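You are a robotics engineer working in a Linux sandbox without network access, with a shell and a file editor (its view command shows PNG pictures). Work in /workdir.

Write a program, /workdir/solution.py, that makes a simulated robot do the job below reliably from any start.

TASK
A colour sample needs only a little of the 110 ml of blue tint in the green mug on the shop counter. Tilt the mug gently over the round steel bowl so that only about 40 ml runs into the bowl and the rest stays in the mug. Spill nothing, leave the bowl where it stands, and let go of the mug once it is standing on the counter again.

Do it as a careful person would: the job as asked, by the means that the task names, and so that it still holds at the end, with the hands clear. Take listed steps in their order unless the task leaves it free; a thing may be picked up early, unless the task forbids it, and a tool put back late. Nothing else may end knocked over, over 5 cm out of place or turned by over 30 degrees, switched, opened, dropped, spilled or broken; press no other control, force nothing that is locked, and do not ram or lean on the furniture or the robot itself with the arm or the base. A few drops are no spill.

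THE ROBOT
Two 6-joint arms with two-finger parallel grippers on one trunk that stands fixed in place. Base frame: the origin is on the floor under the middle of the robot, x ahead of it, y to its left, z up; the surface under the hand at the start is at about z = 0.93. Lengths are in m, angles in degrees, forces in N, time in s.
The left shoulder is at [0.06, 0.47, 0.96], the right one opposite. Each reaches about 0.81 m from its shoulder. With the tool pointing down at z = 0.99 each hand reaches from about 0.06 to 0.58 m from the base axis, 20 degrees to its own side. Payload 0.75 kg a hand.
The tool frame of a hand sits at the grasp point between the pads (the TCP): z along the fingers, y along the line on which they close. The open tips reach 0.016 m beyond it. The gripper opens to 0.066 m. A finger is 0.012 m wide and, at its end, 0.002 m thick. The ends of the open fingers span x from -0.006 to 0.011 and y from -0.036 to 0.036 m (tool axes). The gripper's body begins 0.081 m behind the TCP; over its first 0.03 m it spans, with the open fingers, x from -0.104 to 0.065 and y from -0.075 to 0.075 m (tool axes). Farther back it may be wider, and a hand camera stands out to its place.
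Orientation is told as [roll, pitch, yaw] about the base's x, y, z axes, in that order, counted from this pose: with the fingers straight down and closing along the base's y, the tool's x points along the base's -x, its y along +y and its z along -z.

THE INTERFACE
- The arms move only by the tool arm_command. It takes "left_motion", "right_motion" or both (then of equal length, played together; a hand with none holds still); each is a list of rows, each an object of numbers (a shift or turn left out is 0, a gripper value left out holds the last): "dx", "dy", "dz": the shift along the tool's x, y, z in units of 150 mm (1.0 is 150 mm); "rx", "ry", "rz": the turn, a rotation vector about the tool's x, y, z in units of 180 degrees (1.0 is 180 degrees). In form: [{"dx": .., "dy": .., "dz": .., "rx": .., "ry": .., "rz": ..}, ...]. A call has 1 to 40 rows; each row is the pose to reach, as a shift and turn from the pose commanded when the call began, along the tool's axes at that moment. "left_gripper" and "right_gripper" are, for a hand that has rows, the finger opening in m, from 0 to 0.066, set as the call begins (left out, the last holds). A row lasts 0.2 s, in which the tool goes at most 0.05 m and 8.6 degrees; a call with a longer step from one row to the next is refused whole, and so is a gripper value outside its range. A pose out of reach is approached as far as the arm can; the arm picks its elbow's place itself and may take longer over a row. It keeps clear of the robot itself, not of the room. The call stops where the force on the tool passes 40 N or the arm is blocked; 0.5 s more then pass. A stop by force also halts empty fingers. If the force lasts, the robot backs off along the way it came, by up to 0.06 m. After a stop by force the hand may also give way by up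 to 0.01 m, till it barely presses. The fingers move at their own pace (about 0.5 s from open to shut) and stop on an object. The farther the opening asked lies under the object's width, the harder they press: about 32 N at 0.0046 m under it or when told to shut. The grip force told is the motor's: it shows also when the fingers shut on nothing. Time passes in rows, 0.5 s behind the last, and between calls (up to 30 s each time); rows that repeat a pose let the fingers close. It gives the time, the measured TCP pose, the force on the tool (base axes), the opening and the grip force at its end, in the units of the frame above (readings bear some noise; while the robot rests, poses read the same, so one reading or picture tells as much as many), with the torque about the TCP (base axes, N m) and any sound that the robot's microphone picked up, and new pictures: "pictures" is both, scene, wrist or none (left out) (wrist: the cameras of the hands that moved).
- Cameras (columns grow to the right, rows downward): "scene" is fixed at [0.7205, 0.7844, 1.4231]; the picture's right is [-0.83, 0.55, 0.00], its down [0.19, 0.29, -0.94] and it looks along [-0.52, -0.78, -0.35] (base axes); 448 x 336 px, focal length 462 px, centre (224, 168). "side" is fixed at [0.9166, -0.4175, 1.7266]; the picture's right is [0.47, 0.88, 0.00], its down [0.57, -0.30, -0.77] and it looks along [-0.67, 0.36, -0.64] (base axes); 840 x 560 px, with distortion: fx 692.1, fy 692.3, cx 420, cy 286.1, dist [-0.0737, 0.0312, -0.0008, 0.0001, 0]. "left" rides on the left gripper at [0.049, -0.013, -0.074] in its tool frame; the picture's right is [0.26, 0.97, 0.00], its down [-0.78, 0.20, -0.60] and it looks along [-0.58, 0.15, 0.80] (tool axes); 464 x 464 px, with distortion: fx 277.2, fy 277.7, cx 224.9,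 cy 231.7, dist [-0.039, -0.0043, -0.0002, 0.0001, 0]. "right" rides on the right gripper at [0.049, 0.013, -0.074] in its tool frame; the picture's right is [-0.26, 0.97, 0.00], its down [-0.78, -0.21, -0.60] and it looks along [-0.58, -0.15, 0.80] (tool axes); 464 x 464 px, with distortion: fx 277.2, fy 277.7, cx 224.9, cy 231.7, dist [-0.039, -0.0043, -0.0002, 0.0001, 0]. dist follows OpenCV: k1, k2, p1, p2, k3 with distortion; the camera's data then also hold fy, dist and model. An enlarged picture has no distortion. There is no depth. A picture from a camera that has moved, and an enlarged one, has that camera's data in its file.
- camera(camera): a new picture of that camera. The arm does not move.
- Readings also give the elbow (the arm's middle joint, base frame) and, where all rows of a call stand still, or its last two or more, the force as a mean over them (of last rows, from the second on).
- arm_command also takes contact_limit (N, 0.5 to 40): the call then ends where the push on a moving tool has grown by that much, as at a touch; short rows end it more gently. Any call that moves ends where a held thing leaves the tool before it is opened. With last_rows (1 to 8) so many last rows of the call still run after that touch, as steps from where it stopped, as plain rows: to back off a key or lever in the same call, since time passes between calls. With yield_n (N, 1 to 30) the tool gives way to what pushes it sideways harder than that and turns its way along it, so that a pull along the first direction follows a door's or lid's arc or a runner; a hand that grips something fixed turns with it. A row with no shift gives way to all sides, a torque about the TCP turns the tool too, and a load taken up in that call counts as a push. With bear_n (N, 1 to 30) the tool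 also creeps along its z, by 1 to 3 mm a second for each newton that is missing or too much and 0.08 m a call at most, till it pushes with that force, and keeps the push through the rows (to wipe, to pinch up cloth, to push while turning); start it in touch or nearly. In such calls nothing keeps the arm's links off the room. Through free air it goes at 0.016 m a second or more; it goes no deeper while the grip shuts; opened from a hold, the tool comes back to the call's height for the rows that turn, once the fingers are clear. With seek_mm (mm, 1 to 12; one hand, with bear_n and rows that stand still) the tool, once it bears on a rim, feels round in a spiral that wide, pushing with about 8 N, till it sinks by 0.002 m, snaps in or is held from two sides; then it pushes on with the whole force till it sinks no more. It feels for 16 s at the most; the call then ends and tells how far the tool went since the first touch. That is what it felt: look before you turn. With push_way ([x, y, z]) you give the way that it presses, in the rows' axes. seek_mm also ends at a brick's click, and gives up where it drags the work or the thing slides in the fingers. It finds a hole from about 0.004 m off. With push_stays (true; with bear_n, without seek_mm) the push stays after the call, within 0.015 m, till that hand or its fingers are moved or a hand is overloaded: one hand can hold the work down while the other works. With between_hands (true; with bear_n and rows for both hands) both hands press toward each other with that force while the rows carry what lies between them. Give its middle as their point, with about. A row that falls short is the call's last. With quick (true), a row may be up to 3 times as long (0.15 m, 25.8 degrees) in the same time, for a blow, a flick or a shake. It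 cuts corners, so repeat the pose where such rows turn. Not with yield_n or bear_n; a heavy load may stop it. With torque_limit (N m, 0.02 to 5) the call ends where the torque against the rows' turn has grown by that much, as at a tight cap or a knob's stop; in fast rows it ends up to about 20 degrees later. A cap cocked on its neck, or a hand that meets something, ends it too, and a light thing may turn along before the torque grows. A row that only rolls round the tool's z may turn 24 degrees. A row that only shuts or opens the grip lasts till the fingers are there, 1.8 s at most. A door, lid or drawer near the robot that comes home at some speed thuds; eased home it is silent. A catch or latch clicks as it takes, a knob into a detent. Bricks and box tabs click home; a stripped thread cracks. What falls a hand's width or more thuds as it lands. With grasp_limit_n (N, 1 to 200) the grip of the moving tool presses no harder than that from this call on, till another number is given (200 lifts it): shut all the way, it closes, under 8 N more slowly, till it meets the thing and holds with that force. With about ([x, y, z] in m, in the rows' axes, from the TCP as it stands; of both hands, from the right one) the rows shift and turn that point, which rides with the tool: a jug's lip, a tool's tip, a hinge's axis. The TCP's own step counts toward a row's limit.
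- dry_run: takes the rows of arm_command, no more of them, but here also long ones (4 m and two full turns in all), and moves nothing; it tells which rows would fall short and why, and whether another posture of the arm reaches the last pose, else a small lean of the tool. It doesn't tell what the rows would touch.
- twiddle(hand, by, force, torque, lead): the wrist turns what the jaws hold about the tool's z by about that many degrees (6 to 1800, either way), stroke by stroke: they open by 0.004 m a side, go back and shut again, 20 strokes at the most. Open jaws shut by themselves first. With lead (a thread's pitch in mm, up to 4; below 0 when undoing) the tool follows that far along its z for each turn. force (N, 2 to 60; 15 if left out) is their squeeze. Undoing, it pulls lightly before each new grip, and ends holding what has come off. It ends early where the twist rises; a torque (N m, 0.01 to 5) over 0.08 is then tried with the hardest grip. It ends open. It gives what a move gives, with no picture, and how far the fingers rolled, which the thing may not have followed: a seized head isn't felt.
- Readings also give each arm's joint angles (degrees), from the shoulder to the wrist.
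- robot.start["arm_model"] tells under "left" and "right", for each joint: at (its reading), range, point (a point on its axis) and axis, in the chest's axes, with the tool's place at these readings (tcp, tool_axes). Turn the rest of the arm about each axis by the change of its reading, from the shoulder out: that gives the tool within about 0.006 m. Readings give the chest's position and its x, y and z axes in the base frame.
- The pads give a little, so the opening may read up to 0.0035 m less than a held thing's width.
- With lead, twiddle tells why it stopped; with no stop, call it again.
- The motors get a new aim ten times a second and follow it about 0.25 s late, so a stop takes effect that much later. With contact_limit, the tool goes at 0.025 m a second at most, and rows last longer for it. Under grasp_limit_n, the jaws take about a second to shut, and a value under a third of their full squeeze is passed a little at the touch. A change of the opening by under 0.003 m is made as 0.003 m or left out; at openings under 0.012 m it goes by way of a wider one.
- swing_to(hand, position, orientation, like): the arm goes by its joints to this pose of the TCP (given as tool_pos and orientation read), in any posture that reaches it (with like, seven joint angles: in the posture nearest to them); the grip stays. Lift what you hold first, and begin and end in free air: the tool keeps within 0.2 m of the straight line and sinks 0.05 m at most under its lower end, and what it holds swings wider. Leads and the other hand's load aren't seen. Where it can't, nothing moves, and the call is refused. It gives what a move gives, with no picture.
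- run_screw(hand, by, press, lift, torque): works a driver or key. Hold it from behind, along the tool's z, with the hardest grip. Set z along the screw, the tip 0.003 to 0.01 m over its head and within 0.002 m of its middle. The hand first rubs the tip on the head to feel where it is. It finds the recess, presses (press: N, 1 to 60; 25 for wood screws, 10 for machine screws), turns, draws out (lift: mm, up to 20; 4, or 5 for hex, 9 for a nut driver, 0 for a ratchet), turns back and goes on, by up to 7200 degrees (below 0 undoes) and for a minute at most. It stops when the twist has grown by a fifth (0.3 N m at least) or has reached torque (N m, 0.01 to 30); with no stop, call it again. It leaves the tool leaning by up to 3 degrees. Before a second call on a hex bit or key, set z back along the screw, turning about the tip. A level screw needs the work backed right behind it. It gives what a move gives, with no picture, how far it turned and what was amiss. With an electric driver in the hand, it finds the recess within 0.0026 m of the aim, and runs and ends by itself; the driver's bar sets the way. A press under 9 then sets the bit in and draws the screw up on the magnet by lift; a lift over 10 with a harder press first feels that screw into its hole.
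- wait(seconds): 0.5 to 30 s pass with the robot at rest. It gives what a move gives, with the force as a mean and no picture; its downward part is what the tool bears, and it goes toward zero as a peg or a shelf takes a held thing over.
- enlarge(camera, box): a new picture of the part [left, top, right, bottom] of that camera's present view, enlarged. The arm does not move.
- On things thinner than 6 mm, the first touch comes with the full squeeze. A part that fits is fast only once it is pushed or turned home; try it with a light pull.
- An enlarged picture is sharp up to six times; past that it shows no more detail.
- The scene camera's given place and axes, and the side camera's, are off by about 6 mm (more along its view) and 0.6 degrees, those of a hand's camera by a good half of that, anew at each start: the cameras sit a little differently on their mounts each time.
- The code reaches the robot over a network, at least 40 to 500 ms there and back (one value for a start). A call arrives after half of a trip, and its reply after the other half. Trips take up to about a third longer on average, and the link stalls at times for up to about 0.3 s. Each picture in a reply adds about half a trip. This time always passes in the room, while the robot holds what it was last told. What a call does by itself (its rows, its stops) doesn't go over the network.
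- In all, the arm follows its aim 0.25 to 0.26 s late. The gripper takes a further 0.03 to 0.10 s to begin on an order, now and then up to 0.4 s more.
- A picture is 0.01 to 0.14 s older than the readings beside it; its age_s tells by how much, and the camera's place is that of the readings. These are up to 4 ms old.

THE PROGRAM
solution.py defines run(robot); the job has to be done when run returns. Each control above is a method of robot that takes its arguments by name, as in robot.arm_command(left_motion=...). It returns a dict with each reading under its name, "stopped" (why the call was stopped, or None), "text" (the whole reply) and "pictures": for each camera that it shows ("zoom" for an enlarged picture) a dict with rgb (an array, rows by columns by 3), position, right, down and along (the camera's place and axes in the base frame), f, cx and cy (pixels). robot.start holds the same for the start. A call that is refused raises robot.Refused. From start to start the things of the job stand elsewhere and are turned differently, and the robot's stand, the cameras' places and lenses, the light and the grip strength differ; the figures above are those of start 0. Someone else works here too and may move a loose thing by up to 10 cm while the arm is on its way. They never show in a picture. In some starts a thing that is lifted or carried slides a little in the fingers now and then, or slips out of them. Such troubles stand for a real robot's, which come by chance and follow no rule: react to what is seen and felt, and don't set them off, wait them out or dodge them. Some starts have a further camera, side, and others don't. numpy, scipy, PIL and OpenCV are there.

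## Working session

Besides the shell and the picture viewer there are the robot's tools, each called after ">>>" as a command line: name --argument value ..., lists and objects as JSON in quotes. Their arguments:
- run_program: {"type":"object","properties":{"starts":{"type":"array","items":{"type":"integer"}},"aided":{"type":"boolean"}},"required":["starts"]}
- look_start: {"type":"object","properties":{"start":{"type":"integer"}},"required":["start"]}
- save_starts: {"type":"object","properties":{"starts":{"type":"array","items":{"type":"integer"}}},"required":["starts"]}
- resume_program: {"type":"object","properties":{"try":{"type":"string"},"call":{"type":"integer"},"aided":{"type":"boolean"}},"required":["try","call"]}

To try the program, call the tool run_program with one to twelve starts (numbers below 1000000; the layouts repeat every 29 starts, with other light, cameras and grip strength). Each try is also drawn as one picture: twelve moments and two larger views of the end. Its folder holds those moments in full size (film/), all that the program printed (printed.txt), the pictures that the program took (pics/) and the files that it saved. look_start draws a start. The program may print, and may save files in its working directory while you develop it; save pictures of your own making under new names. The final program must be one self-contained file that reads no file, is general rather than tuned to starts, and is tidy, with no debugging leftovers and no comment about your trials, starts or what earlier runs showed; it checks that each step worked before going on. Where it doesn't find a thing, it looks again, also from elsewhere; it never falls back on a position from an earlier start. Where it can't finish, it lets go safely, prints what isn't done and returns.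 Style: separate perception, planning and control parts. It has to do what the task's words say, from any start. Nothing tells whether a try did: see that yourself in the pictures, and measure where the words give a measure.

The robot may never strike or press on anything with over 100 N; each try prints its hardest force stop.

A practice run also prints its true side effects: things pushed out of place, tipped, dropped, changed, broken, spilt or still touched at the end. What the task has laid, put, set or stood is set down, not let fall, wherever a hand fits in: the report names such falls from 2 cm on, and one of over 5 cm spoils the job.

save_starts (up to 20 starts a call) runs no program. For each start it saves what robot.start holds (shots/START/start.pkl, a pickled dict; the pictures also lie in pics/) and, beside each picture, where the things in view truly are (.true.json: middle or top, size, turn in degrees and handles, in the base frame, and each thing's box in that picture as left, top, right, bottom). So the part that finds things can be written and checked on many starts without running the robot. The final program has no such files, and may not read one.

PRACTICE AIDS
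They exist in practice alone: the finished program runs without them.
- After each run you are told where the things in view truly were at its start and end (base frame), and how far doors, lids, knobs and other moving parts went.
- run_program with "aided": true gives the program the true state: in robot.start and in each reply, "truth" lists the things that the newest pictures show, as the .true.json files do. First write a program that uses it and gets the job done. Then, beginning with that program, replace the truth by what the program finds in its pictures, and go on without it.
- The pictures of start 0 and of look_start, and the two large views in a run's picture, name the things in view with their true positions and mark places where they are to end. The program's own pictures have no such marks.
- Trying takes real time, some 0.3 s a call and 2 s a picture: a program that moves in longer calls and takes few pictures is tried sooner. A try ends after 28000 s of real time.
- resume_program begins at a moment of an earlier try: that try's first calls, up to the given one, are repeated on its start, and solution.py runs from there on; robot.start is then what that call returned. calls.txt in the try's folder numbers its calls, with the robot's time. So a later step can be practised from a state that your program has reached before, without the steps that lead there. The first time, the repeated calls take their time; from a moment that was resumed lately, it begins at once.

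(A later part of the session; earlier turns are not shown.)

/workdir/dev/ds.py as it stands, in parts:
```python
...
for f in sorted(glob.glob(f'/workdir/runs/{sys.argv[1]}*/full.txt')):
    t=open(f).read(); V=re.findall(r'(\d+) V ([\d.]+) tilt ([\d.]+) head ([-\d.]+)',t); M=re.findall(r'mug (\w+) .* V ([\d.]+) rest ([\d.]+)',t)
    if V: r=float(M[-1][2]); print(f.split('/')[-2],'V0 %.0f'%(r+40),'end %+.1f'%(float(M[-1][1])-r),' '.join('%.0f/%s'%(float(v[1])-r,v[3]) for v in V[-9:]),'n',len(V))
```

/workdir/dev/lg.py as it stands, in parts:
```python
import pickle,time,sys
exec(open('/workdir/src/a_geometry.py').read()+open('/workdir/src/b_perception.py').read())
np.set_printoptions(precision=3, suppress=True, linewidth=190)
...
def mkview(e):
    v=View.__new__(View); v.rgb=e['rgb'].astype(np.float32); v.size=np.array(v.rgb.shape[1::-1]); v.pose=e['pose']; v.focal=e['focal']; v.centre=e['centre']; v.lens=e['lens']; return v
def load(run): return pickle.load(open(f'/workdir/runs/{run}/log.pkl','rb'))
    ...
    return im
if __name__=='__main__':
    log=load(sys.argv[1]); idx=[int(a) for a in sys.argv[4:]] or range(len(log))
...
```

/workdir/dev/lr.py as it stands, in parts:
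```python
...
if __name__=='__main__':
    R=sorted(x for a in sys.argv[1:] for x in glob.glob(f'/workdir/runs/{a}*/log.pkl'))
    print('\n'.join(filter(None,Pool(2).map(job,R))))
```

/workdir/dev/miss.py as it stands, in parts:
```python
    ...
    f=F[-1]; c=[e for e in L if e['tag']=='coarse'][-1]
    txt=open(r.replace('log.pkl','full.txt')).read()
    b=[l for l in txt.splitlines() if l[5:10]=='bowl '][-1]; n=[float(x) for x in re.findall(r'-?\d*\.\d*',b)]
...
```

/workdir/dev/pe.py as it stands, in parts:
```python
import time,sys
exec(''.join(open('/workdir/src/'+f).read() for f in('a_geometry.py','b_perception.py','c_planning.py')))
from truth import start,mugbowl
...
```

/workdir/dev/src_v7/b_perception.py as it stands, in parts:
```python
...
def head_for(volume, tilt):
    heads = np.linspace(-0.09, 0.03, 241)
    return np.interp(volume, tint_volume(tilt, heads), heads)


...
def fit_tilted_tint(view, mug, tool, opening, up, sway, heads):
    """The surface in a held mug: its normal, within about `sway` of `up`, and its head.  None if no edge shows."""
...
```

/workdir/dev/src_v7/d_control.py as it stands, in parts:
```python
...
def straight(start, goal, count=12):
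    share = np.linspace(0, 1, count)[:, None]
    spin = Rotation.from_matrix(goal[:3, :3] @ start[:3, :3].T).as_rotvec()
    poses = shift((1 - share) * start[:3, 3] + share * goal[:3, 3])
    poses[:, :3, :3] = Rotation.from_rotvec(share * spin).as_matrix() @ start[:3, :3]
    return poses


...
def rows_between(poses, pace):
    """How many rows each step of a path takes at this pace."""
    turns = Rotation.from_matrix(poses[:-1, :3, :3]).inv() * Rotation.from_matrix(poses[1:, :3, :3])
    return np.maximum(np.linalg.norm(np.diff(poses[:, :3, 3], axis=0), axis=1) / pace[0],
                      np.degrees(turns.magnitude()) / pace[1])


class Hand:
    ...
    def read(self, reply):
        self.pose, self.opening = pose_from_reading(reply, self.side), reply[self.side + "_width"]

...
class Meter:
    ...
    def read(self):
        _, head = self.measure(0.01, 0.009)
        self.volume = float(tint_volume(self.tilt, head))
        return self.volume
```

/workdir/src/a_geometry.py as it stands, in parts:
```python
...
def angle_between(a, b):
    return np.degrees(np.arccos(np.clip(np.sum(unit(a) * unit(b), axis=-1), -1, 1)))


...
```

```bash
cd /workdir/dev; cat > rm.py <<'E'
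import pickle,sys,glob,re
exec(''.join(open('/workdir/src/'+f).read() for f in('a_geometry.py','b_perception.py','c_planning.py','d_control.py')))
from multiprocessing import Pool
from lg import mkview,load
class FH:
    def __init__(s,E): s.E=E; s.i=0
    def check_hold(s):
        e=s.E[min(s.i,len(s.E)-1)]; s.i+=1; s.pose=e['tool']; s.hold=np.linalg.inv(e['mug'])@e['tool']; s.opening=e['opening']; return mkview(e)
class M2(Meter):
    def measure(self, sway, reach):
        view = self.hand.check_hold()
        if self.hold is None or rows_between(np.array([self.hold, self.hand.hold]), TH)[0] > 1:
            self.hold = self.hand.hold; self.jumps=getattr(self,'jumps',-1)+1
        mug = self.hand.pose @ np.linalg.inv(self.hold)
        heads = head_for(self.volume, angle_between(self.up, mug[:3, 2]) - self.bias) + np.arange(-reach, reach, 0.0003)
        surface = fit_tilted_tint(view, mug, self.hand.pose, self.hand.opening, self.up, sway, heads)
        self.tilt = angle_between(surface[0], mug[:3, 2]) - self.bias
        return surface
def job(r):
    global TH
    run=r.split('/')[-2]; E=[e for e in load(run) if e['tag']=='meter']
    if not E: return None
    k=max(i for i,e in enumerate(E) if e['sway']>1); E=E[k:]
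    M=re.findall(r'mug (\w+) .* V ([\d.]+) rest ([\d.]+)',open(r.replace('log.pkl','full.txt')).read()); end=float(M[-1][1])
    out=[]
    for TH in ((.001,1.5),(.0015,2.2),(.002,3.0),(1,100)):
        h=FH(E); m=M2(h,E[0]['Vin']); V=[m.read() for _ in E[1:]]
        out.append((V[-1]-end,m.jumps,1e3*head_for(V[-1],m.tilt)))
    return run,out
if __name__=='__main__':
    R=sorted(x for a in sys.argv[1:] for x in glob.glob(f'/workdir/runs/{a}*/log.pkl'))
    res=[x for x in Pool(2).map(job,R) if x]
    for run,o in res: print(run,' | '.join('%5.1f j%d h%.1f'%x for x in o))
    A=np.array([o for _,o in res]); print(A[:,:,0].mean(0),A[:,:,0].std(0)); pickle.dump(res,open('rm.pkl','wb'))
E
time python3 rm.py 027 028 029 030
```

```text
multiprocessing.pool.RemoteTraceback: 
"""
Traceback (most recent call last):
  File "/workdir/dev/rm.py", line 27, in job
    h=FH(E); m=M2(h,E[0]['Vin']); V=[m.read() for _ in E[1:]]
                                     ~~~~~~^^
  File "<string>", line 1183, in read
  File "/workdir/dev/rm.py", line 17, in measure
    self.tilt = angle_between(surface[0], mug[:3, 2]) - self.bias
                              ~~~~~~~^^^
TypeError: 'NoneType' object is not subscriptable
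"""

The above exception was the direct cause of the following exception:

Traceback (most recent call last):
  File "/workdir/dev/rm.py", line 32, in <module>
    res=[x for x in Pool(2).map(job,R) if x]
                    ~~~~~~~~~~~^^^^^^^
TypeError: 'NoneType' object is not subscriptable

real	1m21.895s
user	2m29.798s
sys	0m0.938s
```

```bash
cd /workdir/dev; sed -i 's/^        self.tilt = angle_between(surface\[0\], mug\[:3, 2\]) - self.bias/        surface=surface or (self.up,head_for(self.volume,angle_between(self.up,mug[:3,2])-self.bias))\n&/' rm.py; time python3 rm.py 027 028 029 030
```

```text
027_start203   4.7 j0 h4.3 |   4.7 j0 h4.3 |   4.7 j0 h4.3 |   4.7 j0 h4.3
027_start204   2.6 j1 h4.2 |  11.6 j0 h6.1 |  11.6 j0 h6.1 |  11.6 j0 h6.1
027_start205   2.1 j1 h3.3 |   2.1 j1 h3.3 |   2.1 j1 h3.3 |   7.1 j0 h2.3
027_start208   3.1 j0 h3.3 |   3.1 j0 h3.3 |   3.1 j0 h3.3 |   3.1 j0 h3.3
027_start209   6.2 j0 h4.6 |   6.2 j0 h4.6 |   6.2 j0 h4.6 |   6.2 j0 h4.6
027_start211   2.8 j2 h4.0 |   2.8 j2 h4.0 |   2.8 j1 h4.0 |  10.6 j0 h3.8
027_start212   2.3 j1 h3.5 |   2.3 j1 h3.5 |   2.4 j1 h3.6 |   5.0 j0 h2.5
027_start213   9.3 j0 h5.2 |   9.3 j0 h5.2 |   9.3 j0 h5.2 |   9.3 j0 h5.2
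027_start214   7.2 j0 h4.5 |   7.2 j0 h4.5 |   7.2 j0 h4.5 |   7.2 j0 h4.5
028_start215   5.9 j0 h4.0 |   5.9 j0 h4.0 |   5.9 j0 h4.0 |   5.9 j0 h4.0
028_start216   1.2 j0 h1.4 |   1.2 j0 h1.4 |   1.2 j0 h1.4 |   1.2 j0 h1.4
028_start217   2.3 j0 h4.0 |   2.3 j0 h4.0 |   2.3 j0 h4.0 |   2.3 j0 h4.0
028_start218   2.4 j0 h3.2 |   2.4 j0 h3.2 |   2.4 j0 h3.2 |   2.4 j0 h3.2
028_start219   5.0 j0 h5.6 |   5.0 j0 h5.6 |   5.0 j0 h5.6 |   5.0 j0 h5.6
028_start220   4.5 j0 h2.9 |   4.5 j0 h2.9 |   4.5 j0 h2.9 |   4.5 j0 h2.9
028_start221   1.7 j1 h3.2 |   7.2 j0 h4.8 |   7.2 j0 h4.8 |   7.2 j0 h4.8
028_start222   2.6 j1 h3.6 |   7.8 j0 h4.9 |   7.8 j0 h4.9 |   7.8 j0 h4.9
028_start223   2.3 j0 h4.4 |   2.3 j0 h4.4 |   2.3 j0 h4.4 |   2.3 j0 h4.4
028_start224   1.2 j0 h4.3 |   1.2 j0 h4.3 |   1.2 j0 h4.3 |   1.2 j0 h4.3
028_start225   9.7 j0 h5.1 |   9.7 j0 h5.1 |   9.7 j0 h5.1 |   9.7 j0 h5.1
028_start239   0.2 j3 h2.2 |   0.2 j3 h2.2 |   0.4 j1 h2.5 |   8.7 j0 h4.4
029_start227   3.1 j0 h3.8 |   3.1 j0 h3.8 |   3.1 j0 h3.8 |   3.1 j0 h3.8
029_start228   0.2 j1 h1.8 |   4.5 j0 h3.6 |   4.5 j0 h3.6 |   4.5 j0 h3.6
029_start229   5.9 j0 h3.9 |   5.9 j0 h3.9 |   5.9 j0 h3.9 |   5.9 j0 h3.9
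029_start230  -2.2 j1 h4.5 |  -1.6 j0 h4.7 |  -1.6 j0 h4.7 |  -1.6 j0 h4.7
029_start231   4.3 j0 h3.4 |   4.3 j0 h3.4 |   4.3 j0 h3.4 |   4.3 j0 h3.4
029_start232   4.6 j0 h4.3 |   4.6 j0 h4.3 |   4.6 j0 h4.3 |   4.6 j0 h4.3
029_start233   3.1 j0 h4.8 |   3.1 j0 h4.8 |   3.1 j0 h4.8 |   3.1 j0 h4.8
029_start235   4.0 j0 h4.3 |   4.0 j0 h4.3 |   4.0 j0 h4.3 |   4.0 j0 h4.3
029_start236   7.5 j0 h4.8 |   7.5 j0 h4.8 |   7.5 j0 h4.8 |   7.5 j0 h4.8
029_start240   3.6 j0 h4.3 |   3.6 j0 h4.3 |   3.6 j0 h4.3 |   3.6 j0 h4.3
029_start268   3.0 j0 h4.2 |   3.0 j0 h4.2 |   3.0 j0 h4.2 |   3.0 j0 h4.2
030_start291   2.8 j1 h4.6 |   2.8 j1 h4.6 |  11.5 j0 h6.1 |  11.5 j0 h6.1
030_start294   4.7 j0 h4.5 |   4.7 j0 h4.5 |   4.7 j0 h4.5 |   4.7 j0 h4.5
030_start295   3.7 j0 h3.4 |   3.7 j0 h3.4 |   3.7 j0 h3.4 |   3.7 j0 h3.4
030_start298   6.1 j0 h4.4 |   6.1 j0 h4.4 |   6.1 j0 h4.4 |   6.1 j0 h4.4
030_start300   8.7 j0 h5.5 |   8.7 j0 h5.5 |   8.7 j0 h5.5 |   8.7 j0 h5.5
030_start315   5.1 j1 h-0.1 |   8.3 j0 h2.2 |   8.3 j0 h2.2 |   8.3 j0 h2.2
[3.88  4.614 4.849 5.471] [2.495 2.774 2.957 2.959]
real	1m24.839s
user	2m42.217s
sys	0m1.073s
```

```bash
cd /workdir/dev; python3 - <<'E'
s=open('rm.py').read()
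s=s.replace("for TH in ((.001,1.5),(.0015,2.2),(.002,3.0),(1,100)):","for TH,BL in (((.0006,.9),0),((1e-9,1e-9),0),((.001,1.5),.5),((.002,3.),.5)):").replace("global TH","global TH,BL")
s=s.replace("        mug = self.hand.pose @ np","        else: self.hold=straight(self.hold,self.hand.hold,11)[int(BL*10)]\n        mug = self.hand.pose @ np")
s=s.replace("out.append((V[-1]-end,m.jumps,1e3*head_for(V[-1],m.tilt)))","out.append((V[-1]-end,m.jumps,1e3*head_for(V[-1],m.tilt),np.std(np.diff(V[-5:]))))").replace("'%5.1f j%d h%.1f'","'%5.1f j%2d h%.1f n%.1f'").replace("A[:,:,0].std(0))","A[:,:,0].std(0),A[:,:,3].mean(0))")
open('rm.py','w').write(s)
E
time python3 rm.py 027 028 029 030
```

```text
027_start203   4.7 j 0 h4.3 n0.6 |   3.1 j12 h3.9 n0.6 |   3.4 j 0 h3.9 n0.6 |   3.4 j 0 h3.9 n0.6
027_start204   3.5 j 2 h3.8 n0.9 |   1.9 j11 h3.9 n0.8 |   2.6 j 0 h3.7 n0.8 |   2.6 j 0 h3.7 n0.8
027_start205   2.1 j 1 h3.3 n0.5 |   2.1 j13 h3.2 n0.8 |   2.1 j 1 h3.3 n0.5 |   2.1 j 1 h3.3 n0.5
027_start208   3.1 j 0 h3.3 n0.7 |   2.7 j10 h2.9 n0.4 |   2.7 j 0 h3.0 n0.6 |   2.7 j 0 h3.0 n0.6
027_start209   6.2 j 0 h4.6 n0.6 |   4.0 j13 h4.0 n0.6 |   4.1 j 0 h4.0 n0.4 |   4.1 j 0 h4.0 n0.4
027_start211   2.8 j 3 h4.0 n0.9 |   2.1 j 9 h3.8 n1.4 |   2.4 j 2 h3.7 n1.1 |   2.3 j 1 h3.6 n1.1
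027_start212   2.3 j 1 h3.5 n0.4 |   2.8 j13 h3.6 n0.9 |   2.6 j 1 h3.5 n0.6 |   2.6 j 0 h3.5 n0.6
027_start213   9.3 j 0 h5.2 n0.8 |   6.2 j19 h4.3 n0.7 |   6.4 j 0 h4.4 n0.5 |   6.4 j 0 h4.4 n0.5
027_start214   7.2 j 0 h4.5 n0.7 |   6.5 j13 h4.4 n1.0 |   7.0 j 0 h4.5 n0.7 |   7.0 j 0 h4.5 n0.7
028_start215   5.9 j 0 h4.0 n1.0 |   5.0 j11 h3.6 n1.0 |   5.1 j 0 h3.6 n1.1 |   5.1 j 0 h3.6 n1.1
028_start216   1.2 j 0 h1.4 n2.7 |   1.2 j 7 h1.3 n2.7 |   1.2 j 0 h1.3 n2.6 |   1.2 j 0 h1.3 n2.6
028_start217   2.3 j 0 h4.0 n1.3 |   2.2 j10 h3.7 n1.3 |   2.3 j 0 h3.7 n1.3 |   2.3 j 0 h3.7 n1.3
028_start218   2.4 j 0 h3.2 n1.6 |   1.8 j 9 h2.7 n1.6 |   1.9 j 0 h2.8 n1.6 |   1.9 j 0 h2.8 n1.6
028_start219   3.8 j 1 h5.1 n0.4 |   3.4 j17 h4.9 n0.3 |   3.5 j 0 h4.9 n0.3 |   3.5 j 0 h4.9 n0.3
028_start220   4.5 j 0 h2.9 n1.9 |   4.5 j 8 h2.8 n2.2 |   4.4 j 0 h2.8 n2.0 |   4.4 j 0 h2.8 n2.0
028_start221   1.7 j 1 h3.2 n1.7 |   1.7 j11 h3.2 n0.9 |   1.7 j 1 h3.2 n0.6 |   1.8 j 0 h3.4 n0.6
028_start222   4.7 j 1 h4.1 n0.7 |   2.6 j13 h3.6 n0.9 |   3.8 j 0 h3.9 n0.8 |   3.8 j 0 h3.9 n0.8
028_start223   2.3 j 0 h4.4 n0.7 |   1.4 j13 h3.7 n0.8 |   1.5 j 0 h3.8 n0.8 |   1.5 j 0 h3.8 n0.8
028_start224   0.2 j 1 h3.8 n0.4 |   0.2 j12 h3.8 n0.6 |   0.4 j 0 h3.9 n0.6 |   0.4 j 0 h3.9 n0.6
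028_start225   6.5 j 1 h4.2 n1.2 |   4.4 j14 h3.4 n1.2 |   5.1 j 0 h3.6 n0.6 |   5.1 j 0 h3.6 n0.6
028_start239   0.2 j 6 h2.2 n2.6 |   0.2 j10 h2.2 n2.3 |   0.2 j 5 h2.2 n2.2 |   0.5 j 1 h2.5 n1.3
029_start227   3.1 j 0 h3.8 n1.0 |   1.6 j11 h3.2 n0.8 |   1.8 j 0 h3.3 n0.9 |   1.8 j 0 h3.3 n0.9
029_start228   0.1 j 2 h1.5 n3.9 |   0.1 j 7 h1.4 n4.1 |  -0.0 j 0 h1.4 n4.6 |  -0.0 j 0 h1.4 n4.6
029_start229   5.9 j 0 h3.9 n1.2 |   5.0 j10 h3.4 n1.3 |   5.0 j 0 h3.4 n1.3 |   5.0 j 0 h3.4 n1.3
029_start230  -2.0 j 1 h4.6 n1.8 |  -2.3 j12 h4.5 n1.6 |  -2.1 j 0 h4.5 n1.6 |  -2.1 j 0 h4.5 n1.6
029_start231   3.6 j 1 h3.1 n2.1 |   3.9 j 9 h3.1 n2.0 |   3.7 j 0 h3.1 n2.0 |   3.7 j 0 h3.1 n2.0
029_start232   4.6 j 0 h4.3 n0.5 |   3.1 j12 h4.3 n1.1 |   3.4 j 0 h4.1 n0.7 |   3.4 j 0 h4.1 n0.7
029_start233   3.1 j 0 h4.8 n1.3 |   2.3 j12 h4.5 n1.3 |   2.3 j 0 h4.5 n1.3 |   2.3 j 0 h4.5 n1.3
029_start235   4.0 j 0 h4.3 n1.4 |   2.9 j12 h4.0 n1.5 |   2.9 j 0 h4.0 n1.4 |   2.9 j 0 h4.0 n1.4
029_start236   4.4 j 1 h3.8 n1.5 |   4.2 j13 h3.8 n0.6 |   4.3 j 0 h3.8 n0.5 |   4.3 j 0 h3.8 n0.5
029_start240   3.6 j 0 h4.3 n1.0 |   1.3 j12 h3.6 n0.8 |   1.4 j 0 h3.7 n0.8 |   1.4 j 0 h3.7 n0.8
029_start268   3.2 j 2 h4.0 n1.2 |   2.0 j11 h3.7 n1.0 |   2.2 j 0 h3.7 n1.1 |   2.2 j 0 h3.7 n1.1
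030_start291   2.8 j 1 h4.6 n0.5 |   0.1 j13 h3.9 n0.4 |   0.2 j 1 h4.0 n0.4 |   0.2 j 0 h4.0 n0.4
030_start294   4.7 j 0 h4.5 n0.5 |   1.8 j13 h3.7 n0.5 |   1.7 j 0 h3.7 n0.5 |   1.7 j 0 h3.7 n0.5
030_start295   3.7 j 0 h3.4 n1.4 |   2.5 j10 h2.9 n1.2 |   2.6 j 0 h2.9 n1.2 |   2.6 j 0 h2.9 n1.2
030_start298   6.1 j 0 h4.4 n0.4 |   3.1 j12 h3.4 n0.6 |   3.3 j 0 h3.4 n0.6 |   3.3 j 0 h3.4 n0.6
030_start300   8.7 j 0 h5.5 n0.9 |   4.8 j15 h4.3 n0.6 |   4.9 j 0 h4.4 n0.7 |   4.9 j 0 h4.4 n0.7
030_start315   1.2 j 5 h-0.8 n3.8 |   1.3 j 7 h-0.8 n3.8 |   1.2 j 3 h-0.8 n3.8 |   3.8 j 0 h-0.1 n2.3
[3.622 2.568 2.719 2.792] [2.297 1.762 1.82  1.801] [1.223 1.219 1.158 1.094]
real	1m18.562s
user	2m28.010s
sys	0m0.961s
```

```bash
cd /workdir; ls; wc -l src/*; cat build.sh
```

```text
__pycache__
build.sh
dev
pics
runs
shots
solution.py
src
start0
  199 src/a_geometry.py
  386 src/b_perception.py
  272 src/c_planning.py
  328 src/d_control.py
  284 src/e_job.py
 1469 total
#!/bin/bash
# build.sh [extra dev file]
cd /workdir; cat src/[a-e]_*.py "$@" > solution.py; python3 -m py_compile solution.py
```

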